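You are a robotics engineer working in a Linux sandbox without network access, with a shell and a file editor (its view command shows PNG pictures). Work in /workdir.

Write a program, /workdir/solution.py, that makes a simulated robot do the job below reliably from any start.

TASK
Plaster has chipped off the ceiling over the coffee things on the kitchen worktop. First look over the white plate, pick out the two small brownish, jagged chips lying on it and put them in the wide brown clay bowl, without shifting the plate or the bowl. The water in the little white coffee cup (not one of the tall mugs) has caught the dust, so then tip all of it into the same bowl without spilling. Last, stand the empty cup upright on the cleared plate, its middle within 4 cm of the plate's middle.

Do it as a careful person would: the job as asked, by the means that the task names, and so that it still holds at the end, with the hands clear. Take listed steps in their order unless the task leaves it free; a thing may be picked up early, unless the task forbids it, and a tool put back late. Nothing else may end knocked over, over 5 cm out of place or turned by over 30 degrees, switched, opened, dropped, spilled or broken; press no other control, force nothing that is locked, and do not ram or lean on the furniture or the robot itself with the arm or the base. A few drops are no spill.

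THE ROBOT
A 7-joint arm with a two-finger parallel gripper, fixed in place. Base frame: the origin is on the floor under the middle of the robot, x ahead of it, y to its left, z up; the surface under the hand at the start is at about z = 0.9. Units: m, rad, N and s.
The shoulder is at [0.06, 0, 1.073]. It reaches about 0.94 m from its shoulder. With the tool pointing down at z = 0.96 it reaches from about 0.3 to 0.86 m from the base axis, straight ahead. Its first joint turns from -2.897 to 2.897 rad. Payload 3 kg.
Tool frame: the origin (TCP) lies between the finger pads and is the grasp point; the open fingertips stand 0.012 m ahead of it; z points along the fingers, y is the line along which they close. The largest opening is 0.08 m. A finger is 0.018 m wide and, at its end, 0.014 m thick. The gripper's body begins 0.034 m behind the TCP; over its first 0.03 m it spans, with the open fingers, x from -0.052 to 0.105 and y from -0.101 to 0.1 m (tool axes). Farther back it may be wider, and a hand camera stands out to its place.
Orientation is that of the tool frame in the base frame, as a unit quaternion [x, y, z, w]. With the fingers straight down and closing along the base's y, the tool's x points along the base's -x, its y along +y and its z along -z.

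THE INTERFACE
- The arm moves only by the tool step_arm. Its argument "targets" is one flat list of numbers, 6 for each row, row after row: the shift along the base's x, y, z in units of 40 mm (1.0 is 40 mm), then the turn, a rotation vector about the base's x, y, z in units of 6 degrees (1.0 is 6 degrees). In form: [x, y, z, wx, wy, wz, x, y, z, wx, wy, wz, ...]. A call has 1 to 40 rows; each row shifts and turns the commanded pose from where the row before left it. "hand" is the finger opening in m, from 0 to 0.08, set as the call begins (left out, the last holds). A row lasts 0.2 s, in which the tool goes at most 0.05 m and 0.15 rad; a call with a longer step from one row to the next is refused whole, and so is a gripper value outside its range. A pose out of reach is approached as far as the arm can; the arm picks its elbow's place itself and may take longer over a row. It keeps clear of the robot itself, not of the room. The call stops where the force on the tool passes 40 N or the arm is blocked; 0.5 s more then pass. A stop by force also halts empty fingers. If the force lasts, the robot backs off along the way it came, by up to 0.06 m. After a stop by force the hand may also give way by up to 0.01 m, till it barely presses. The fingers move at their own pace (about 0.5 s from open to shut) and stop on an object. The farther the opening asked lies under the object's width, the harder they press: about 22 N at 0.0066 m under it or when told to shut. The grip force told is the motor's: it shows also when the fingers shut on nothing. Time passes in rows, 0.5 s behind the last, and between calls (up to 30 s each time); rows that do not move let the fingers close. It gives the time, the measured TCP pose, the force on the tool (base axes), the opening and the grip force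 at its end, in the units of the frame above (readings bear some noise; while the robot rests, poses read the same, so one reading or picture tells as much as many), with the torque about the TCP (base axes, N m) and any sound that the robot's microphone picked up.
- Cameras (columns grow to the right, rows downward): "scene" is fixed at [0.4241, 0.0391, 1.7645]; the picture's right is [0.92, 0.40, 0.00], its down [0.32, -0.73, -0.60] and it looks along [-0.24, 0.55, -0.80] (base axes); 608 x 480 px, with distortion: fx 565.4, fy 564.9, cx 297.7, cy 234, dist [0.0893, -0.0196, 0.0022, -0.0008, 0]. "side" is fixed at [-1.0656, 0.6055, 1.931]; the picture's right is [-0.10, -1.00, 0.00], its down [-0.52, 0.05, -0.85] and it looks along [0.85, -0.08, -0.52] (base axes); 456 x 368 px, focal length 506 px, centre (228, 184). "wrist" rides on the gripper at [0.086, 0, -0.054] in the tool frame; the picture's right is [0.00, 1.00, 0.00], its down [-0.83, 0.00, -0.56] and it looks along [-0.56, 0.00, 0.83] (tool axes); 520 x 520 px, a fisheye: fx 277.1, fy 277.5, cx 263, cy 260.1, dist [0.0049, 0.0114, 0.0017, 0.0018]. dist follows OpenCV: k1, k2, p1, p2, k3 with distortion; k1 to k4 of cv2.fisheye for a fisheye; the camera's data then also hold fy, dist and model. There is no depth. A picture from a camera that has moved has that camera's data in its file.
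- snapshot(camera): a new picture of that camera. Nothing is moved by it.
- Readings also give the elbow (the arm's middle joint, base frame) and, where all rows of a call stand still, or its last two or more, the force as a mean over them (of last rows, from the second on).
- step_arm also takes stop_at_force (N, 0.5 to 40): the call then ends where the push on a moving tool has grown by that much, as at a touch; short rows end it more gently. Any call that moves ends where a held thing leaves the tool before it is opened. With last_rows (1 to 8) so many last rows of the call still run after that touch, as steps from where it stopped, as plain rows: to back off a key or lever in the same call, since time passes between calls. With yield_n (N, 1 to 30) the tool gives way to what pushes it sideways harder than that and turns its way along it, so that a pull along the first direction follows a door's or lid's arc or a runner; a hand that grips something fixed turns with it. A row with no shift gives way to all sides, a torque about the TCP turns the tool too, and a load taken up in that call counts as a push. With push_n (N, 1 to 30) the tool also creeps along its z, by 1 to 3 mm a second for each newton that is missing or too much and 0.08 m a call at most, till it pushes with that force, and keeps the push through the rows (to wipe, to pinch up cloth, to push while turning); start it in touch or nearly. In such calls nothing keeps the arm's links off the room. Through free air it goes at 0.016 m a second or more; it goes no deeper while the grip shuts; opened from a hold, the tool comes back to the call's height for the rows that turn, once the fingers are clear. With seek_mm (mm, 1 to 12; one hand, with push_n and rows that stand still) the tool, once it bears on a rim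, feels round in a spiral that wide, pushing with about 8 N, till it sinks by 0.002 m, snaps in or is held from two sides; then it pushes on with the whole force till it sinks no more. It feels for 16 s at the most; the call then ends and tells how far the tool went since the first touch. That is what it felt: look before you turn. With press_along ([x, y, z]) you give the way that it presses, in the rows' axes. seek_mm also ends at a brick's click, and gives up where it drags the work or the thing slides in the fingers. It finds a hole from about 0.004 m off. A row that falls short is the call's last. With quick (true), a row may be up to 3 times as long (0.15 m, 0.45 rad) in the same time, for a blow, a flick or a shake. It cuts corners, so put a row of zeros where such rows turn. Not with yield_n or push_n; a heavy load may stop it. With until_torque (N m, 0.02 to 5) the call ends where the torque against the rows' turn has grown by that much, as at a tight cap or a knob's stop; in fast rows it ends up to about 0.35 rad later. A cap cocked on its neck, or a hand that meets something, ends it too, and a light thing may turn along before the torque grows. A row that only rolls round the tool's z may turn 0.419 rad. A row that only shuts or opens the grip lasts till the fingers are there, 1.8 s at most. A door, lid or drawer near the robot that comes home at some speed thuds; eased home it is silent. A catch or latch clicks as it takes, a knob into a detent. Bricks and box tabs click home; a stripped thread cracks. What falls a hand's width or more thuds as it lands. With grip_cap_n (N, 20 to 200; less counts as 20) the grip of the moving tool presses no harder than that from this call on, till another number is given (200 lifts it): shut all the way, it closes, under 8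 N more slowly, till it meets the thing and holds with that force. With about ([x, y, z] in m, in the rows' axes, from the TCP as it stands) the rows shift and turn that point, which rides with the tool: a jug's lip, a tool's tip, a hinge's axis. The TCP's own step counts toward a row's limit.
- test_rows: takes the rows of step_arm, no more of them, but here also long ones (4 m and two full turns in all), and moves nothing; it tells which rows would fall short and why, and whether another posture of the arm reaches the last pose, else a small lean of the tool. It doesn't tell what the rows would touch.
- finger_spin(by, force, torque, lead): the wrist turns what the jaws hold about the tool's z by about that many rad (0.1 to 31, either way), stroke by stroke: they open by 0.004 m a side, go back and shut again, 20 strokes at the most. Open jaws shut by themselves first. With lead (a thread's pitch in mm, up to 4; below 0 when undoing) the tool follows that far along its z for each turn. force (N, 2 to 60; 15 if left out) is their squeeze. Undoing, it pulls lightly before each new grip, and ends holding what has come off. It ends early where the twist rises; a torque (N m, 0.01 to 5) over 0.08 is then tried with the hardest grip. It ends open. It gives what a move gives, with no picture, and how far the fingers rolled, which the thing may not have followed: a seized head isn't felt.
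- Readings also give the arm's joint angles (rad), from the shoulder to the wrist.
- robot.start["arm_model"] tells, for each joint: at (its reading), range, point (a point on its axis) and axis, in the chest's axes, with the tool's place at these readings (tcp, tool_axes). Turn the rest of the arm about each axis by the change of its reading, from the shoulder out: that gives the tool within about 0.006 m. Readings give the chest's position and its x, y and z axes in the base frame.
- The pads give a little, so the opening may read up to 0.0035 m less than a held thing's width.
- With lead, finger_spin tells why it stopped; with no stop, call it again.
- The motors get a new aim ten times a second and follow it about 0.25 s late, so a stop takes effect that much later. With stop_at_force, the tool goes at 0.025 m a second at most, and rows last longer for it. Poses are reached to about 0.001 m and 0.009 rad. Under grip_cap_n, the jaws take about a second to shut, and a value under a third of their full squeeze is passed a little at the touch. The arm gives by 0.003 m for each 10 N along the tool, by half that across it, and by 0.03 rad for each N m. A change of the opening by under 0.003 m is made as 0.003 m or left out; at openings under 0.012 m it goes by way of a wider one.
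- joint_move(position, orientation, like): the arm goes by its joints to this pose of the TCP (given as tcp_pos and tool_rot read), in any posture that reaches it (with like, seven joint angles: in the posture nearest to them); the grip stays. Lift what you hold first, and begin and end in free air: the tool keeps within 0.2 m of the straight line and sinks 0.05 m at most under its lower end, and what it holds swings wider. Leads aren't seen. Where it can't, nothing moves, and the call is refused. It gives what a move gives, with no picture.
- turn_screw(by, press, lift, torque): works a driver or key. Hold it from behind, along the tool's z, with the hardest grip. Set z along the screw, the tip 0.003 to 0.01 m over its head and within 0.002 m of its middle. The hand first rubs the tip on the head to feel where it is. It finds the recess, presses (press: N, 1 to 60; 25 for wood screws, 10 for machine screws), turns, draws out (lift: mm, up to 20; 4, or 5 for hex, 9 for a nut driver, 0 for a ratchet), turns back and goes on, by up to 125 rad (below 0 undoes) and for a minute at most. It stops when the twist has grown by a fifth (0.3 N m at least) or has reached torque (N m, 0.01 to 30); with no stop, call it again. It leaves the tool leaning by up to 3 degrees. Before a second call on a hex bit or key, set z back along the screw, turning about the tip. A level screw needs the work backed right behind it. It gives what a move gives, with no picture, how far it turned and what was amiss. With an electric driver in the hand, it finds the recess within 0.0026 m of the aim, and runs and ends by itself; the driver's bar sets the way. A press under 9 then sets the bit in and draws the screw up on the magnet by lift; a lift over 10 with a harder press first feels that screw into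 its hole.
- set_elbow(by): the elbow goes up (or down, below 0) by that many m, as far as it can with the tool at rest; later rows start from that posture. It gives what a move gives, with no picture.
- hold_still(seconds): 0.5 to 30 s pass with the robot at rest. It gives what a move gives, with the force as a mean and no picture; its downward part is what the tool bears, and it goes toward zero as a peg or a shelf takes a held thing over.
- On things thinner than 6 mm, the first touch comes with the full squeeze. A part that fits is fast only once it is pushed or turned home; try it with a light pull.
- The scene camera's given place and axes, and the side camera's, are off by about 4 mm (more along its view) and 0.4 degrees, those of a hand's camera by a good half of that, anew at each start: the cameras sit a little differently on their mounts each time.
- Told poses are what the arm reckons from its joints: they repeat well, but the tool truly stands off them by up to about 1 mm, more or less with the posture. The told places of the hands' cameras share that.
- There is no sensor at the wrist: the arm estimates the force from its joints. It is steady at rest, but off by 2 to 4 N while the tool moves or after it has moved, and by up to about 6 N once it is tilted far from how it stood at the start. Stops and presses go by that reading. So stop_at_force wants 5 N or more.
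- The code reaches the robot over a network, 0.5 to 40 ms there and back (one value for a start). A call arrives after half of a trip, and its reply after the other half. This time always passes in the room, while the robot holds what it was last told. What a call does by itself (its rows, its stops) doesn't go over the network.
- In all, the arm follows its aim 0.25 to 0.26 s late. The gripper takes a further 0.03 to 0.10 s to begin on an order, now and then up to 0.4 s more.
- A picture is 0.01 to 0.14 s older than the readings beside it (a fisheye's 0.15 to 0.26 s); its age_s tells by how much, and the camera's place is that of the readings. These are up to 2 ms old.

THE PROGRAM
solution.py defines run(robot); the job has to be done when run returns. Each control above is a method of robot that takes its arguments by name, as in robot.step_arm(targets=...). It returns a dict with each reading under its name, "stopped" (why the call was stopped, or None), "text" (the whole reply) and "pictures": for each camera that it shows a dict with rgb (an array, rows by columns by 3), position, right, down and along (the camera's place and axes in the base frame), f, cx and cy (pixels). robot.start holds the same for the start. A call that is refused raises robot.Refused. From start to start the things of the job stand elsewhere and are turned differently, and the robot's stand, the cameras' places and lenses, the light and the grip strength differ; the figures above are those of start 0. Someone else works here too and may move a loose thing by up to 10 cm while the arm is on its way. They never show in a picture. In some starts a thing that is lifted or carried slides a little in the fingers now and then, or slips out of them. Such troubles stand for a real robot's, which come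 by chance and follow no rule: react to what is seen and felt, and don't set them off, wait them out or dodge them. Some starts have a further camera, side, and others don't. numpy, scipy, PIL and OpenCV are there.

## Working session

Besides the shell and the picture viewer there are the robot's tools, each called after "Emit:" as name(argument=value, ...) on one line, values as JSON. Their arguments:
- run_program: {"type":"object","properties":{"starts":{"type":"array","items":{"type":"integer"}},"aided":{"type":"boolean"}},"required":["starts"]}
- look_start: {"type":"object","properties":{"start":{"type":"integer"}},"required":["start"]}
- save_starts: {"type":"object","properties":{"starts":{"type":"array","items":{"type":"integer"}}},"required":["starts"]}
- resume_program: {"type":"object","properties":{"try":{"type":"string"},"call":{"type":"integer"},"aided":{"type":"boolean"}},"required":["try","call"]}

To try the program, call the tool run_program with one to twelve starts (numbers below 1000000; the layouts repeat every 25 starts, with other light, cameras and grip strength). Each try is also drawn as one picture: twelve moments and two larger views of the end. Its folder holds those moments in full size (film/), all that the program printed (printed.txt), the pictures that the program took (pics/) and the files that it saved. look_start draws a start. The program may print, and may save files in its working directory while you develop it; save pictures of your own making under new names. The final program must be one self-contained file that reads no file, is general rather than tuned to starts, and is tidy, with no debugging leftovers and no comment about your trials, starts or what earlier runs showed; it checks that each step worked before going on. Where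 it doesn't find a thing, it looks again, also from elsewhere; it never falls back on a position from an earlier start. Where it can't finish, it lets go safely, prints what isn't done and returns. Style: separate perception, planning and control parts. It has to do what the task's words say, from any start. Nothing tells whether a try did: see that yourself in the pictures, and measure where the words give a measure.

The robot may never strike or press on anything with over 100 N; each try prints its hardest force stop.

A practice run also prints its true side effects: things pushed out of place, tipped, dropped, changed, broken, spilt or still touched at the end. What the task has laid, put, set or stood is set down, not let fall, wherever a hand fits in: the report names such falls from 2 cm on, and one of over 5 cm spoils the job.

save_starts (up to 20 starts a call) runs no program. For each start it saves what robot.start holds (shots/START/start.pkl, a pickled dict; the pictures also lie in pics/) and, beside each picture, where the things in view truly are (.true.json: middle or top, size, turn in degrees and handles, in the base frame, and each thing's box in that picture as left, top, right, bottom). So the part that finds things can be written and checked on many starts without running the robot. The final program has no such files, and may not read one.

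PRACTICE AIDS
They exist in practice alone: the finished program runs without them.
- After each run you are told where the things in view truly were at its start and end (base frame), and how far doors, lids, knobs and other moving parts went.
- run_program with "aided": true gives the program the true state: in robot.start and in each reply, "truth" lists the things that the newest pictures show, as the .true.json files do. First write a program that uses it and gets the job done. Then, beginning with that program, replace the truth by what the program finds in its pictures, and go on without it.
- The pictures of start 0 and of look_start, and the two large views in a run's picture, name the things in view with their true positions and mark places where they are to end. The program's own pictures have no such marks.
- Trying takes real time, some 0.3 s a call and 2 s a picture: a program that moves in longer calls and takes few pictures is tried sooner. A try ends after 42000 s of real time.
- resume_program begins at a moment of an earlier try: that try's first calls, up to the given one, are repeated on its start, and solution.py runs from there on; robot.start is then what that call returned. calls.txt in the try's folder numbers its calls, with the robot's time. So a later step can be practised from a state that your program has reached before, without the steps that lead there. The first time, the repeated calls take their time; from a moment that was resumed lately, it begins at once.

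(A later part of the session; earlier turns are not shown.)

```bash
cd /workdir; ls; wc -l src/*
```

```text
dev
old
pics
runs
shots
solution.py
src
start0
v
   70 src/a_head.py
  269 src/b_perception.py
  283 src/c_planning.py
  163 src/d_control.py
  334 src/e_job.py
    5 src/f_debug.py
 1124 total
```

```bash
cd /workdir; cat src/a_head.py src/b_perception.py
```

```text
"""Clear two plaster chips into the clay bowl, empty the coffee cup there, stand the cup on the plate."""
from contextlib import suppress
from dataclasses import dataclass, replace
from itertools import product

import cv2
import numpy as np
from scipy.spatial import cKDTree
from scipy.spatial.transform import Rotation

# The worktop and the crockery (m); heights count from the floor.
WORKTOP = 0.90
PLATE_RADIUS, PLATE_RIM = 0.095, WORKTOP + 0.017
WELL_RADIUS, WELL_FLOOR = 0.056, WORKTOP + 0.008
BOWL_RADIUS, BOWL_RIM, BOWL_FLOOR = 0.098, WORKTOP + 0.061, WORKTOP + 0.006
CUP_RADIUS, CUP_FOOT, CUP_HEIGHT, HANDLE_REACH = 0.030, 0.020, 0.052, 0.052
CHIPS, CHIP_HEIGHT = 2, 0.007

# The robot (m).
SHOULDER = np.array([0.06, 0.0, 1.073])
MAST_BEARING = 142          # degrees from the shoulder to the camera mast on the robot's stand
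UNDER_MAST_HEAD = 1.13      # tool height at which the wrist passes under the mast's head
FINGERTIP = 0.012
FULL_OPENING = 0.08

UP = np.array([0.0, 0.0, 1.0])
AROUND = np.linspace(0, 2 * np.pi, 90, endpoint=False)


def heading(angle):
    return np.array([np.cos(angle), np.sin(angle)])


def azimuth(vector):
    return float(np.arctan2(vector[1], vector[0]))


def wrap(angle):
    return (angle + np.pi) % (2 * np.pi) - np.pi


def at(xy, z):
    """Points over xy (one or many) at height z."""
    xy = np.asarray(xy, float)[..., :2]
    return np.concatenate([xy, np.broadcast_to(z, xy.shape[:-1])[..., None]], axis=-1)


def apart(a, b):
    """Level distance between points."""
    return np.linalg.norm(np.asarray(a)[..., :2] - np.asarray(b)[..., :2], axis=-1)


def circle(centre, radius, z):
    return at(centre + radius * heading(AROUND).T, z)


@dataclass
class Pose:
    position: np.ndarray
    rotation: Rotation

    def to_base(self, points):
        return np.asarray(points) @ self.rotation.as_matrix().T + self.position

    def to_local(self, points):
        return (np.asarray(points) - self.position) @ self.rotation.as_matrix()

    def shifted(self, by):
        return Pose(self.position + by, self.rotation)


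# ---------------------------------------------------------------- perception

LIGHT, WARM, RED, SEEN = range(4)


class Picture:
    """A calibrated picture, sampled at points of the base frame.

    Its layers are log brightness, log red over blue, log red over green, and whether a pixel shows the room.
    """

    def __init__(self, data, tool=None, opening=FULL_OPENING, offset=np.zeros(3)):
        self.data = data
        self.tool = tool
        self.position = np.array(data["position"], float)
        self.axes = np.array([data["right"], data["down"], data["along"]], float)
        rgb = cv2.GaussianBlur(np.asarray(data["rgb"], np.float32), (0, 0), 0.7)
        red, green, blue = cv2.split(np.log(rgb + 6))
        seen = (cv2.erode(rgb.max(axis=2), np.ones((3, 3))) > 3).astype(np.float32)
        if tool is not None:
            self._hide_hand(seen, opening)
            self.position += tool.rotation.apply(offset)
        self.layers = cv2.merge([green, red - blue, red - green, seen])

    def _hide_hand(self, seen, opening):
        half = opening / 2
        parts = [[(x, y, z) for x, z in ((0.029, -0.034), (-0.05, -0.034), (0.029, -0.09)) for y in (y0, y0 + 0.04)]
                 for y0 in np.arange(-0.12, 0.1, 0.04)]
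        for side in (-1, 1):
            tip = product((-0.012, 0.012), (half - 0.002, half + 0.016), (FINGERTIP + 0.002, -0.012))
            root = product((-0.012, 0.016), (half + 0.01, half + 0.036), (-0.034,))
            parts.append([(x, side * y, z) for x, y, z in (*tip, *root)])
        for part in parts:
            corners = self.project(self.tool.to_base(part)).round().astype(np.int32)
            cv2.fillConvexPoly(seen, cv2.convexHull(corners), 0)

    def project(self, points):
        x, y, z = np.moveaxis((np.asarray(points) - self.position) @ self.axes.T, -1, 0)
        k = self.data.get("dist")
        if self.data.get("model") == "fisheye":
            r = np.hypot(x, y) + 1e-9
            angle = np.arctan2(r, z)
            scale = angle * np.polyval([*k[3::-1], 1], angle ** 2) / r
            u, v = x * scale, y * scale
        else:
            depth = np.maximum(z, 0.7 * np.hypot(x, y) + 1e-6)
            u, v = x / depth, y / depth
            if k is not None:
                r2 = u * u + v * v
                scale = np.polyval([k[4], k[1], k[0], 1], r2)
                u, v = (u * scale + 2 * k[2] * u * v + k[3] * (r2 + 2 * u * u),
                        v * scale + 2 * k[3] * u * v + k[2] * (r2 + 2 * v * v))
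        f = self.data["f"]
        return np.stack([f * u + self.data["cx"], self.data.get("fy", f) * v + self.data["cy"]], axis=-1)

    def rays(self):
        """Direction of each pixel of the hand camera's fisheye, in the base frame."""
        rows, columns = np.indices(self.layers.shape[:2])
        u, v = (columns - self.data["cx"]) / self.data["f"], (rows - self.data["cy"]) / self.data["fy"]
        angles = np.linspace(0, 1.6, 200)
        r = np.hypot(u, v) + 1e-9
        angle = np.interp(r, angles * np.polyval([*self.data["dist"][3::-1], 1], angles ** 2), angles)
        return np.dstack([u / r * np.sin(angle), v / r * np.sin(angle), np.cos(angle)]) @ self.axes

    def sample(self, points):
        """The layers at a two-dimensional array of points, as [layer, row, column]."""
        pixels = self.project(points).astype(np.float32)
        values = cv2.remap(self.layers, pixels, None, cv2.INTER_LINEAR, borderMode=cv2.BORDER_REPLICATE)
        inside = ((pixels > 0) & (pixels < np.array(self.layers.shape[1::-1]) - 1)).all(axis=-1)
        values[..., SEEN] = inside & (values[..., SEEN] > 0.99)
        return np.moveaxis(values, -1, 0).copy()


def grid(centre, half, step):
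    ticks = np.arange(-round(half / step), round(half / step) + 1) * step
    return np.stack(np.meshgrid(centre[0] + ticks, centre[1] + ticks), axis=-1)


def ramp(value, low, high):
    return np.clip((value - low) / (high - low), 0, 1)


def white(layers):
    return ramp(layers[WARM], 0.55, 0.35) * ramp(layers[LIGHT], 3.3, 3.8) * layers[SEEN]


def clay(layers):
    return ramp(layers[RED], 0.30, 0.40) * ramp(layers[WARM], 0.45, 0.65) * layers[SEEN]


@dataclass
class Vessel:
    """A round thing: its edges are (radius, layer, sign of the outward change), its scores the least that count."""
    name: str
    rim: float
    colour: object
    edges: tuple
    step: float
    far_score: float
    close_score: float


PLATE = Vessel("plate", PLATE_RIM, white, ((PLATE_RADIUS, WARM, 1),), 0.003, 0.5, 0.25)
BOWL = Vessel("bowl", BOWL_RIM, clay, ((BOWL_RADIUS, RED, -1),), 0.004, 0.27, 0.05)
CUP = Vessel("cup", WORKTOP + CUP_HEIGHT, white,
             ((CUP_RADIUS + 0.001, LIGHT, -1), (CUP_RADIUS - 0.003, LIGHT, 1)), 0.0015, 0.3, 0.2)


def likeness(picture, vessel, places):
    """For each place of a grid, how well the vessel's rim and colour show around it (0 to 1)."""
    layers = picture.sample(at(places, vessel.rim))
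    outer = vessel.edges[0][0]
    offsets = grid((0, 0), outer + 2 * vessel.step, vessel.step)
    radius = np.linalg.norm(offsets, axis=-1) + 1e-9
    seen = cv2.erode(layers[SEEN], np.ones((5, 5)))
    score = 0
    for edge, layer, sign in vessel.edges:
        smooth = cv2.GaussianBlur(layers[layer], (0, 0), 0.7)
        slope = np.array(np.gradient(smooth)[::-1])
        slope *= seen / (np.hypot(*slope) + 0.025)
        ring = np.exp(-0.5 * ((radius - edge) / (0.7 * vessel.step)) ** 2)
        for axis in range(2):
            score += sign * cv2.filter2D(slope[axis], -1, ring * offsets[..., axis] / radius / ring.sum())
    disc = radius < 0.85 * outer
    colour = cv2.filter2D(vessel.colour(layers), -1, disc / disc.sum())
    return np.maximum(score / len(vessel.edges), 0) * colour


def spot(pictures, vessel, centre, half):
    """Likely places of a vessel within a square, best first, as (score, place)."""
    places = grid(centre, half + vessel.edges[0][0], vessel.step)
    score = np.mean([likeness(picture, vessel, places) for picture in pictures], axis=0)
    peaks = (score == cv2.dilate(score, np.ones((25, 25)))) & (score > 0.05)
    return sorted(zip(score[peaks], places[peaks]), key=lambda found: -found[0])


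def trace_rim(picture, vessel, centre):
    """Fit a circle to the rim near a rough centre: (centre, radius, share of the rim that shows on it)."""
    radius, rays = vessel.edges[0][0], heading(AROUND).T
    design = np.column_stack([rays, np.ones(len(rays))])
    pitch = vessel.step / 6
    for reach in (12, 8):
        along = np.arange(-reach - 4, reach + 5) * pitch
        strength, seen = 0, True
        for edge, layer, sign in vessel.edges:
            layers = picture.sample(at(centre + rays[:, None] * (edge + along)[:, None], vessel.rim))
            strength += sign * np.gradient(cv2.GaussianBlur(layers[layer], (0, 0), 1.5, sigmaY=0.5), axis=1)[:, 4:-4]
            seen &= layers[SEEN].all(axis=1)
        miss = along[4:-4][strength.argmax(axis=1)]
        usable = seen & (strength.max(axis=1) > 0.008)
        if usable.mean() < 0.3:
            return centre, radius, 0.0
        weight = usable.astype(float)
        for _ in range(10):
            fit = np.linalg.lstsq(design * weight[:, None], miss * weight, rcond=None)[0]
            error = miss - design @ fit
            weight = usable / (1 + (error / (3 * pitch)) ** 2)
        centre = centre + fit[:2]
    return centre, radius + fit[2], float(np.mean(usable & (abs(error) < 5 * pitch)))


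def measure(picture, vessel, near):
    """(centre, radius) of a vessel in a close picture, or None if it doesn't show near that place."""
    for score, rough in spot([picture], vessel, near, 0.12)[:1]:
        centre, radius, share = trace_rim(picture, vessel, rough)
        log('measure', vessel.name, round(score, 2), centre, round(radius, 4), round(share, 2))
        if score > vessel.close_score and share > 0.35 and abs(radius / vessel.edges[0][0] - 1) < 0.08:
            return centre, radius
    return None


def camera_offset(views, near):
    """Mounting error of the hand camera (tool axes) from two views of the plate with the hand turned half round."""
    rims = [measure(view, PLATE, near) for view in views]
    if None in rims or apart(rims[0][0], rims[1][0]) > 0.02:
        return None
    stretch = PLATE_RADIUS / np.mean([radius for _, radius in rims]) - 1
    a, b = (centre + (centre - view.position[:2]) * stretch for (centre, _), view in zip(rims, views))
    return views[0].tool.rotation.inv().apply(at((b - a) / 2, stretch * (views[0].position[2] - PLATE_RIM)))


def plate_colour(picture, plate):
    """The layers of plain white, as this camera shows it."""
    return np.median(picture.sample(at(grid(plate, 0.035, 0.003), WELL_FLOOR)), axis=(1, 2))


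@dataclass
class Chip:
    centre: np.ndarray
    outline: np.ndarray


def find_chips(picture, plain, centre, radius, floor):
    """Small brown patches within a radius of the centre, on a surface at the given height."""
    step = 0.0006
    places = grid(centre, radius + 0.02, step)
    layers = picture.sample(at(places, floor + CHIP_HEIGHT / 2))
    light, warm, red = (cv2.GaussianBlur(layers[k], (0, 0), 1) - plain[k] for k in (LIGHT, WARM, RED))
    brown = (abs(warm - 0.33) < 0.17) & (red > 0.03) & (red < 0.075 + 0.4 * warm) & (light < -0.1) & (layers[SEEN] > 0)
    brown = cv2.morphologyEx(brown.astype(np.uint8), cv2.MORPH_OPEN, cv2.getStructuringElement(cv2.MORPH_ELLIPSE, (7, 7)))
    count, labels = cv2.connectedComponents(brown)
    chips = []
    for label in range(1, count):
        patch = places[labels == label]
        middle = patch.mean(axis=0)
        if 50e-6 < len(patch) * step ** 2 < 450e-6 and apart(patch, middle).max() < 0.02 and apart(middle, centre) < radius:
            chips.append(Chip(middle, cv2.convexHull(patch.astype(np.float32))[:, 0]))
    return chips


def wood_around(picture, plain, place):
    """Share of the ground around a place that is bare wooden worktop."""
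    layers = picture.sample(at(place + np.multiply.outer((0.017, 0.022), heading(AROUND).T), WORKTOP))
    warm, red = layers[WARM] - plain[WARM], layers[RED] - plain[RED]
    return float(np.mean((warm > 0.5) & (red < 0.45 * warm) & (layers[SEEN] > 0)))


def shows_water(picture, cup, rim):
    """Whether the inside of the cup is bluer at the bottom than just under the rim."""
    bottom = picture.sample(at(grid(cup, 0.012, 0.001), rim - 0.04))
    wall = picture.sample(circle(cup, CUP_RADIUS - 0.004, rim - 0.009)[None])
    tint = np.median(bottom, axis=(1, 2)) - np.median(wall, axis=(1, 2))
    log('tint', round(tint[WARM] + 2 * tint[RED], 3))
    return tint[WARM] + 2 * tint[RED] < -0.06


def find_handle(picture, cup, rim):
    """Direction of the cup's handle: the white spoke that stands out most from the ground on both its sides."""
    bearings = np.radians(np.arange(0, 360, 2))
    out, across = heading(bearings).T[:, None], heading(bearings + np.pi / 2).T[:, None]
    spokes = cup + out * np.linspace(CUP_RADIUS + 0.005, HANDLE_REACH - 0.004, 12)[:, None]
    middle, *sides = (picture.sample(at(spokes + across * side, rim - 0.008)) for side in (0, -0.006, 0.006))
    steps = np.array([(middle - side) * side[SEEN] for side in sides])
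    ridge, groove = np.maximum(steps.min(axis=0), 0), np.maximum(-steps.max(axis=0), 0)
    score = np.minimum((ridge[WARM] + groove[WARM] + 0.7 * ridge[LIGHT]) * white(middle), 0.5).mean(axis=1)
    score = np.convolve(np.r_[score[-2:], score, score[:2]], np.ones(5) / 5, "valid")
    log('spoke', round(score.max(), 2), round(score[abs(wrap(bearings - bearings[score.argmax()])) > 0.4].max(), 2))
    return bearings[score.argmax()]


def standing_things(reference, others, centre):
    """Points on whatever stands up from the worktop, by matching a picture with others at a range of heights."""
    def standardise(image):
        image = image - cv2.blur(image, (7, 7))
        spread = np.sqrt(np.maximum(cv2.blur(image * image, (7, 7)), 0))
        return image / (spread + 0.01), spread

    rays = reference.rays()
    light, texture = standardise(reference.layers[..., LIGHT])
    heights = np.arange(WORKTOP - 0.1, WORKTOP + 0.22, 0.005)
    scores = []
    for z in heights:
        points = reference.position + rays * ((z - reference.position[2]) / np.minimum(rays[..., 2:], -0.1))
        matches = []
        for other in others:
            layers = other.sample(points)
            matches.append(cv2.blur(light * standardise(layers[LIGHT])[0] * layers[SEEN], (7, 7)))
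        scores.append(np.sort(matches, axis=0)[-2:].mean(axis=0))
    scores = np.array(scores)
    top, z = scores.max(axis=0), heights[scores.argmax(axis=0)]
    rival = np.where(abs(heights[:, None, None] - z) > 0.018, scores, -1).max(axis=0)
    points = reference.position + rays * ((z - reference.position[2]) / np.minimum(rays[..., 2], -0.1))[..., None]
    sure = (top > 0.45) & (top - rival > 0.12) & (cv2.erode(reference.layers[..., SEEN], np.ones((9, 9))) > 0)
    points = points[sure & (z > WORKTOP + 0.03) & (z < heights[-2]) & (apart(points, centre) < 0.6)]
    cells, counts = np.unique((points / 0.012).round(), axis=0, return_counts=True)
    points = cells[counts >= 8] * 0.012
    return points[cKDTree(points).query_ball_point(points, 0.03, return_length=True) >= 5]
```

```bash
cd /workdir; cat src/c_planning.py src/d_control.py
```

```text
# ------------------------------------------------------------------ planning

TRAVEL = WORKTOP + 0.13             # tool height at which the hand passes over cups, mugs and the bowl
CARRY = BOWL_RIM + 0.045            # and at which a chip clears the bowl's rim, however it hangs
GRIP_DEPTH = 0.022                  # of the finger pads under the cup's rim: as deep as the palm allows
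TWISTS = np.radians(np.arange(80, 371, 5))      # hand yaws the last joint allows, counted from the arm's bearing
POUR_TWISTS = np.radians([95, 85, 105, 120, 135, 265, 280, 295, 310])
TILTS = np.radians(np.arange(0, 126, 5))        # of the cup as it pours
ANY_LEAN = (0.0, -0.2, 0.2, -0.4)
HAND_BOXES = np.array([                         # low and high corners in the tool frame, without the fingers
    [[-0.032, -0.102, -0.100], [0.032, 0.102, -0.034]],
    [[0.060, -0.016, -0.075], [0.105, 0.016, -0.040]],
    [[-0.052, -0.016, -0.064], [-0.030, 0.016, -0.034]],
    [[-0.046, -0.050, -0.160], [0.046, 0.050, -0.100]],
    [[-0.055, -0.090, -0.290], [0.055, 0.090, -0.160]],
])


def bearing(position):
    return azimuth(np.asarray(position)[:2] - SHOULDER[:2])


def hand_pose(position, yaw, lean=0.0, roll=0.0):
    """Fingers down with the camera side toward yaw; a lean lowers the camera side, a roll one finger."""
    return Pose(np.asarray(position, float), Rotation.from_euler("ZXY", [yaw, np.pi + roll, -lean]))


def hand_angles(pose):
    """Yaw, lean and roll of a hand pose, the yaw unwound into the range of the last joint."""
    x, y, z = pose.rotation.as_matrix().T
    seam = bearing(pose.position) + np.pi / 4
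    yaw = seam + (azimuth(y) + np.pi / 2 - seam) % (2 * np.pi)
    return np.array([yaw, np.arctan2(-x[2], -z[2]), -np.arcsin(y[2])])


def twist(pose):
    return hand_angles(pose)[0] - bearing(pose.position)


def overhead(pose, z=TRAVEL):
    return Pose(at(pose.position, max(pose.position[2], z)), pose.rotation)


def between(start, goal, shares):
    a, b = (np.r_[pose.position, hand_angles(pose)] for pose in (start, goal))
    return [hand_pose(point[:3], *point[3:]) for point in a + np.outer(shares, b - a)]


def straight_path(start, goal, stride, turn):
    """Poses from start to goal that begin and end gently, no farther apart than stride (m) and turn (rad)."""
    length = np.linalg.norm(goal.position - start.position)
    angle = np.linalg.norm(hand_angles(goal) - hand_angles(start))
    count = int(np.ceil(1.5 * max(length / stride, angle / turn, 0.5)))
    shares = np.arange(1, count + 1) / count
    return between(start, goal, shares ** 2 * (3 - 2 * shares))


def in_reach(pose):
    """Whether the wrist, 0.207 m behind the tool and 0.088 m beside its axis, is within the arm's span."""
    x, y, z = pose.to_local(SHOULDER)
    return np.hypot(np.hypot(x, y) - 0.088, z + 0.207) < 0.703


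def approachable(pose):
    """Whether the arm can hold the pose and come down on it from travel height."""
    return TWISTS[0] - 0.05 <= twist(pose) <= TWISTS[-1] + 0.05 and in_reach(pose) and in_reach(overhead(pose))


def clearance(pose, obstacles):
    """Least distance from the hand and wrist (not the fingers) to the obstacle points."""
    gaps = abs(pose.to_local(obstacles)[:, None] - HAND_BOXES.mean(axis=1)) - np.ptp(HAND_BOXES, axis=1) / 2
    distance = np.linalg.norm(np.maximum(gaps, 0), axis=2) + np.minimum(gaps.max(axis=2), 0)
    return distance.min(initial=1.0)


def lifted_clear(pose, obstacles, gap):
    """The pose, raised as far as it takes for the hand and wrist to clear the worktop and the obstacles."""
    lowest = pose.to_base([corner for box in HAND_BOXES for corner in product(*box.T)])[:, 2].min()
    pose = pose.shifted(max(WORKTOP + 0.02 + gap - lowest, 0) * UP)
    while clearance(pose, obstacles) < gap:
        pose = pose.shifted(0.001 * UP)
    return pose


def crowding(pose, obstacles, wanted=0.03):
    """Cost of a pose for coming closer to things than wanted."""
    gap = clearance(pose, obstacles)
    return 10 * max(0.0, 1 - gap / wanted) + 30 * (gap < 0.001)


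def effort(now, pose):
    """Cost of a pose for the turn that it takes and for bringing the last joint near an end."""
    cramp = max(0.0, abs(twist(pose) - TWISTS.mean()) - np.radians(110))
    return 0.3 * abs(hand_angles(pose)[0] - hand_angles(now)[0]) + 3 * cramp


def cheapest(options):
    """The plans of (cost, plan) pairs, the cheapest first."""
    return [plan for _, plan in sorted(options, key=lambda option: option[0])]


class Layout:
    """Where things were last seen."""

    def __init__(self):
        self.place = {}
        self.others = np.empty((0, 3))

    def ground(self, points):
        """Height of the plate, or of the worktop beside it, under the points."""
        radius = apart(points, self.place["plate"])
        profile = np.interp(radius, (WELL_RADIUS, PLATE_RADIUS), (WELL_FLOOR, PLATE_RIM))
        return np.where(radius < PLATE_RADIUS, profile, WORKTOP)

    def standing(self, vessel):
        """The vessel with its rim as high as it is at its place."""
        if vessel.name == "cup" and "cup" in self.place:
            return replace(vessel, rim=float(self.ground(self.place["cup"])) + CUP_HEIGHT)
        return vessel

    def add_others(self, points):
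        """Keep the points that belong to none of the job's vessels, as columns down to the worktop."""
        for name, radius in (("plate", PLATE_RADIUS), ("bowl", BOWL_RADIUS), ("cup", HANDLE_REACH)):
            points = points[apart(points, self.place[name]) > radius + 0.02]
        columns = np.concatenate([points - UP * drop for drop in np.arange(0, 0.2, 0.024)])
        self.others = np.unique(columns[columns[:, 2] > WORKTOP + 0.02].round(3), axis=0)

    def rim(self, vessel):
        """Points round the top of a vessel, and wherever the cup's handle may be."""
        place, z = self.place[vessel.name], self.standing(vessel).rim
        points = circle(place, vessel.edges[0][0] + 0.002, z)
        return np.concatenate([points, circle(place, HANDLE_REACH, z - 0.004)]) if vessel is CUP else points

    def obstacles(self, without=()):
        rims = [self.rim(vessel) for vessel in (PLATE, BOWL, CUP) if vessel.name in self.place and vessel not in without]
        return np.concatenate([self.others, *rims])


def facing_out(degrees, radius, z, lean=0.0):
    """The hand at that bearing and distance from the shoulder, with its camera on the inner side."""
    out = np.radians(degrees)
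    return hand_pose(at(SHOULDER[:2] + radius * heading(out), z), out + np.pi, lean)


def plan_lookouts(near, lean=0.3):
    """Viewpoints high up, close to the robot and clear of its mast; the nearest to a place is first."""
    poses = [facing_out(degrees, 0.42, WORKTOP + 0.33, lean) for degrees in (75, 45, 15, -15)]
    return cheapest((apart(pose.position, near), pose) for pose in poses)


def plan_round_mast():
    """Waypoints that free a forearm caught behind the robot's mast: out round it, and back inside it."""
    outside = [facing_out(MAST_BEARING + turn, radius, UNDER_MAST_HEAD) for turn, radius in ((-17, 0.48), (8, 0.5), (33, 0.45))]
    return outside + [facing_out(MAST_BEARING + turn, 0.15, UNDER_MAST_HEAD) for turn in (33, 0, -33, -66)]


def plan_survey(centre):
    """Viewpoints in a cross on the robot's side of the centre, looking outward; the middle one is last."""
    out = bearing(centre)
    middle = at(centre - 0.09 * heading(out), WORKTOP + 0.32)
    side, rise = at(0.07 * heading(out + np.pi / 2), 0.0), at(0.03 * heading(out), 0.04)
    return [hand_pose(middle + shift, out + np.pi, np.radians(25)) for shift in (side, rise, -side, -rise, 0)]


def plan_plate_views(plate):
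    """Two looks at the plate with the hand turned half round between them."""
    yaws = bearing(plate) + np.radians([270, 90])
    return [hand_pose(at(plate - 0.03 * heading(yaw), TRAVEL + 0.01), yaw) for yaw in yaws]


def plan_route(now, goal, layout):
    """Waypoints to the goal: none, unless the hand has to do its turning over the plate for lack of room."""
    def room(route):
        poses = [pose for leg in zip([now, *route], route) for pose in between(*leg, np.linspace(0.1, 0.9, 9))]
        return min(0.02, *(clearance(pose, layout.others) for pose in poses))

    middle = at(layout.place["plate"], goal.position[2])
    over_plate = [hand_pose(middle, bearing(middle) + twist(pose), *hand_angles(pose)[1:]) for pose in (now, goal)]
    return max([goal], [*over_plate, goal], key=room)


def plan_over(target, z, now, obstacles, ahead=0.0, leans=ANY_LEAN):
    """Poses with a target that far ahead of the fingers on the camera side, best first."""
    for lean in leans:
        options = []
        for yaw in bearing(target) + TWISTS:
            pose = hand_pose(at(target - ahead * heading(yaw), z), yaw, lean)
            if approachable(pose):
                options.append((crowding(pose, obstacles) + effort(now, pose), pose))
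        if options:
            return cheapest(options)
    return []


def plan_sweep(layout):
    """Viewpoints that show the worktop all round the plate and the bowl."""
    plate, bowl = layout.place["plate"], layout.place["bowl"]
    views = [hand_pose(at(place, TRAVEL), bearing(place) + np.radians(turn))
             for place in ((plate + bowl) / 2, plate, bowl - 0.04 * heading(bearing(bowl))) for turn in (100, 190, 280)]
    return [pose for pose in views if approachable(pose) and clearance(pose, layout.others) > 0.02]


def plan_chip_grasps(chip, margin, now, layout):
    """(pose, opening) pairs that close across the chip's narrow side, with the fingertips flush with the ground.

    Where the palm needs room, the hand leans away with the edge of its fingertips on the ground.
    """
    obstacles, options = layout.obstacles(), []
    placings = ((0.0, 0.0), (-0.003, 0.0), (0.003, 0.0), (0.004, -0.2), (0.005, -0.38))
    for yaw, (shift, lean) in product(bearing(chip.centre) + TWISTS, placings):
        across = heading(yaw - np.pi / 2)
        spread = (chip.outline - chip.centre) @ across
        centre = chip.centre + across * (spread.max() + spread.min()) / 2 + shift * heading(yaw)
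        opening = np.ptp(spread) + margin
        tips = np.array([(x, side * (opening / 2 + y), FINGERTIP)
                         for x, side, y in product((-0.009, 0.009), (-1, 1), (0.0, 0.012))])
        heights = layout.ground(hand_pose(at(centre, 0.0), yaw).to_base(tips))
        slope = np.clip(np.linalg.lstsq(tips, heights, rcond=None)[0][:2], -0.3, 0.3)
        pose = hand_pose(at(centre, 0.0), yaw, lean - slope[0], -slope[1])
        pose = pose.shifted(-pose.rotation.apply([0, 0, FINGERTIP]))
        level = (layout.ground(pose.to_base(tips)) - pose.to_base(tips)[:, 2]).max()
        pose = pose.shifted(level * UP)
        if approachable(pose) and clearance(pose, obstacles) > 0.001:
            misfit = 4 * opening + 2 * (level - layout.ground(chip.centre)) + 0.5 * abs(shift)
            options.append((1000 * misfit + crowding(pose, obstacles, 0.012) + effort(now, pose), (pose, opening)))
    return cheapest(options)


def plan_release(lying, now, layout):
    """Poses with the fingers deep in the bowl, beside the chips lying there, and the palm just clear of its rim."""
    bowl = layout.place["bowl"]
    spots = bowl + grid((0, 0), 0.018, 0.006).reshape(-1, 2)
    room = np.min([apart(spots, chip.centre) for chip in lying] + [np.full(len(spots), 0.03)], axis=0)
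    stretch = np.maximum(apart(spots, SHOULDER) - 0.755, 0)
    best = spots[np.argmax(room - 0.3 * apart(spots, bowl) - stretch)]
    poses = plan_over(best, BOWL_RIM - 0.032, now, layout.obstacles(without=(BOWL,)))
    return [lifted_clear(pose, layout.rim(BOWL), 0.0035) for pose in poses[:1]]


def plan_cup_grasps(handle, now, layout):
    """Grasps across the cup from above, the handle clear of the fingers and of the lip that will pour."""
    place = at(layout.place["cup"], layout.standing(CUP).rim - GRIP_DEPTH)
    obstacles, options = layout.obstacles(without=(CUP,)), []
    for yaw, lean in product(bearing(place) + TWISTS, (12, 6, 0)):
        off = np.degrees(abs(wrap(handle - yaw)))
        pose = hand_pose(place, yaw, np.radians(lean))
        if (off < 52 or 128 < off < 150) and approachable(pose):
            tips = pose.to_base(list(product((-0.012, 0.012), (-0.057, 0.057), (FINGERTIP,))))
            snag = (tips[:, 2] < layout.ground(tips) + 0.004).any()
            misfit = (off / 50) ** 2 + (12 - lean) / 4 + 8 * snag
            options.append((misfit + crowding(pose, obstacles, 0.025) + effort(now, pose), pose))
    return cheapest(options)


def pouring_pose(lip, yaw, lean, tilt, bowl):
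    """The hand's pose with the cup, gripped at that lean, tipped away from the camera side about its lip.

    It is raised where the cup's foot would come near the wall of the bowl.
    """
    in_tool = hand_pose(np.zeros(3), 0.0, lean).to_local
    pose = hand_pose(lip, yaw, lean - tilt)
    pose = pose.shifted(-pose.rotation.apply(in_tool([-CUP_RADIUS, 0, GRIP_DEPTH])))
    foot = pose.to_base(in_tool(circle(np.zeros(2), CUP_FOOT, GRIP_DEPTH - CUP_HEIGHT)))
    wall = np.interp(apart(foot, bowl) ** 2, (0, BOWL_RADIUS ** 2), (BOWL_FLOOR, BOWL_RIM))
    return pose.shifted(max((wall + 0.008 - foot[:, 2]).max(), 0) * UP)


def plan_pours(lean, layout):
    """Pouring paths, one pose for each of TILTS, with the lip as low over the bowl as the hand allows."""
    bowl, rim, others = layout.place["bowl"], layout.rim(BOWL), layout.obstacles(without=(CUP, BOWL))
    options = []
    for turn, nearer in product(POUR_TWISTS, (0.01, 0.025, 0.04)):
        yaw = bearing(bowl) + turn
        lip = bowl + 0.015 * heading(yaw) - nearer * heading(bearing(bowl))
        heights = BOWL_RIM + 0.04 * np.maximum(1 - TILTS / 0.7, 0)
        path = [lifted_clear(pouring_pose(at(lip, z), yaw, lean, tilt, bowl), rim, 0.011)
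                for z, tilt in zip(heights, TILTS)]
        if all(in_reach(pose) and in_reach(overhead(pose)) for pose in path):
            tightest = max(crowding(pose, others) for pose in path[::3])
            options.append((tightest + abs(turn - POUR_TWISTS[0]) + 40 * nearer, path))
    return cheapest(options)


# ------------------------------------------------------------------- control

MOST_ROWS = 40
FINE_STEP, FINE_OPENING = 0.0031, 0.012     # the least change of the opening, and the least opening set directly


class Trouble(Exception):
    """A step can't be done."""


class Slipped(Trouble):
    """The held thing has left the fingers."""


@dataclass
class Hold:
    """Where a thing was gripped, the opening then, and the opening under which it is gone."""
    grasp: Pose
    opening: float
    least_opening: float


class Arm:
    """Moves the hand, and keeps the newest readings."""

    def __init__(self, robot):
        self.robot = robot
        self.reading = robot.start
        self.hold = None
        self.quick_jaws = False
        self.camera_offset = np.zeros(3)

    @property
    def pose(self):
        return Pose(np.array(self.reading["tcp_pos"], float), Rotation.from_quat(self.reading["tool_rot"]))

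    @property
    def opening(self):
        return self.reading["gripper_width"]

    @property
    def has_slid(self):
        """Whether the fingers bear on another part of the held thing than they gripped."""
        return abs(self.opening - self.hold.opening) > 0.001

    def picture(self, camera="wrist"):
        data = self.robot.snapshot(camera=camera)["pictures"][camera]
        return Picture(data, self.pose, self.opening, self.camera_offset) if camera == "wrist" else Picture(data)

    def _rows(self, poses):
        return [float(value) for a, b in zip([self.pose, *poses], poses) for value in (
            *(b.position - a.position) / 0.04, *(b.rotation * a.rotation.inv()).as_rotvec() / np.radians(6))]

    def can_follow(self, poses):
        return "fall short" not in self.robot.test_rows(targets=self._rows(poses))["text"]

    def is_at(self, goal):
        return (np.linalg.norm(self.pose.position - goal.position) < 0.005
                and (goal.rotation * self.pose.rotation.inv()).magnitude() < 0.05)

    def follow(self, poses, **options):
        """One row for each pose; tells whether they all ran."""
        for first in range(0, len(poses), MOST_ROWS):
            self.reading = self.robot.step_arm(targets=self._rows(poses[first:first + MOST_ROWS]), **options)
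            log('  rows', len(poses), self.reading['tcp_pos'], 'err', np.round((self.pose.position - poses[min(first + 40, len(poses)) - 1].position) * 1000, 1), 'F', self.reading['contact_force'], 'w', self.opening, self.reading['gripper_force'], 'q', self.reading['joint angles'], 'el', self.reading['elbow'], self.reading['stopped'] or '')
            if self.hold and self.opening < self.hold.least_opening:
                self.hold = None
                raise Slipped("it keeps slipping out of the fingers")
            if self.reading["stopped"]:
                return False
        return True

    def move(self, goal, gently=False, **options):
        """A straight move that ends at rest, so that a picture taken next matches the readings."""
        stride, turn = (0.022, 0.11) if gently else (0.045, 0.13)
        for _ in range(4):
            path = straight_path(self.pose, goal, stride, turn)
            if len(path) > MOST_ROWS - 2:
                self.move(path[len(path) // 2], gently, **options)
                continue
            self.follow(path + [goal] * 2, **options)
            if self.is_at(goal):
                return
        raise Trouble("the arm doesn't get where it has to go")

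    def swing(self, goal):
        """Through free air by the joints, to arrive with the elbow upright; tells whether there was a way."""
        upright = [bearing(goal.position), -0.6, 0.0, 2.3, 0.0, 1.1, float(np.pi - twist(goal))]
        with suppress(self.robot.Refused):
            self.reading = self.robot.joint_move(position=goal.position.tolist(),
                                                 orientation=goal.rotation.as_quat().tolist(), like=upright)
        log('swing', self.reading['time'], self.reading['joint angles'], self.is_at(goal), self.reading['stopped'])
        return self.is_at(goal)

    def rise(self, z=TRAVEL):
        if self.pose.position[2] < z - 0.006:
            self.move(overhead(self.pose, z), gently=True)

    def lower(self, goal, overshoot=0.0, creep=0.009):
        """Feel the way down to the goal, or that far past it; gives the height over the goal where this ended.

        From the creep height on it goes a millimetre a row. The force reading drifts while the arm moves,
        so an early stop counts only if it comes again.
        """
        stop = np.inf
        for _ in range(5):
            height = self.pose.position[2] - goal.position[2]
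            heights = np.r_[np.arange(height - 0.005, creep, -0.005), np.arange(min(creep, height), -overshoot, -0.001)]
            free = self.follow([goal.shifted(UP * z) for z in (*heights, -overshoot)], stop_at_force=5)
            height = self.pose.position[2] - goal.position[2]
            if free or height < 0.002 or abs(height - stop) < 0.002:
                break
            creep, stop = max(creep, height + 0.004), height
            self.follow([self.pose.shifted(0.004 * UP)] * 2)
        return height

    def grip(self, force, least_opening):
        """Shut the fingers with that force; tells whether they hold something at least that wide."""
        self.follow([self.pose] * 6, hand=0.0, grip_cap_n=force)
        if self.opening > least_opening:
            self.hold = Hold(self.pose, self.opening, least_opening)
        return self.hold is not None

    def try_jaws(self, force):
        """Shut the empty hand to learn whether that force cap slows it; weak jaws shut at full speed regardless."""
        self.open(FULL_OPENING)
        began = self.reading["time"]
        self.follow([self.pose], hand=0.0, grip_cap_n=force)
        self.quick_jaws = self.reading["time"] - began < 2.3
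        log('quick', self.quick_jaws, self.reading["time"] - began)
        self.open(FULL_OPENING)

    def pinch(self, force, least_opening):
        """Grip a brittle thing that lies on the ground; tells whether it is held.

        Quick jaws would strike it, so they close in by small steps until they touch.
        """
        if self.quick_jaws:
            steps = max(int((self.opening - FINE_OPENING) / FINE_STEP), 1)
            for opening in np.linspace(self.opening, FINE_OPENING, steps + 1)[1:]:
                if self.reading["gripper_force"] < 4:
                    self.follow([self.pose] * 2, hand=float(opening))
        return self.grip(force, least_opening)

    def open(self, opening):
        self.hold = None
        self.follow([self.pose] * 3, hand=opening)

    def tip(self, path, seconds):
        """Slowly along a pouring path, wait at its end, and come back higher up; tells whether the end was reached."""
        slow = [pose for leg in zip(path, path[1:]) for pose in between(*leg, (1 / 3, 2 / 3, 1))]
        reached = self.follow(slow) and self.is_at(path[-1])
        if reached:
            self.reading = self.robot.hold_still(seconds=seconds)
            log('tipped', self.picture() and self.picture('scene') and '')
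        last = int(np.argmin([(pose.rotation * self.pose.rotation.inv()).magnitude() for pose in path]))
        back = [overhead(pose) for pose in path[last::-1]]
        self.move(back[0], gently=True)
        self.follow(back)
        self.move(back[-1], gently=True)
        return reached
```

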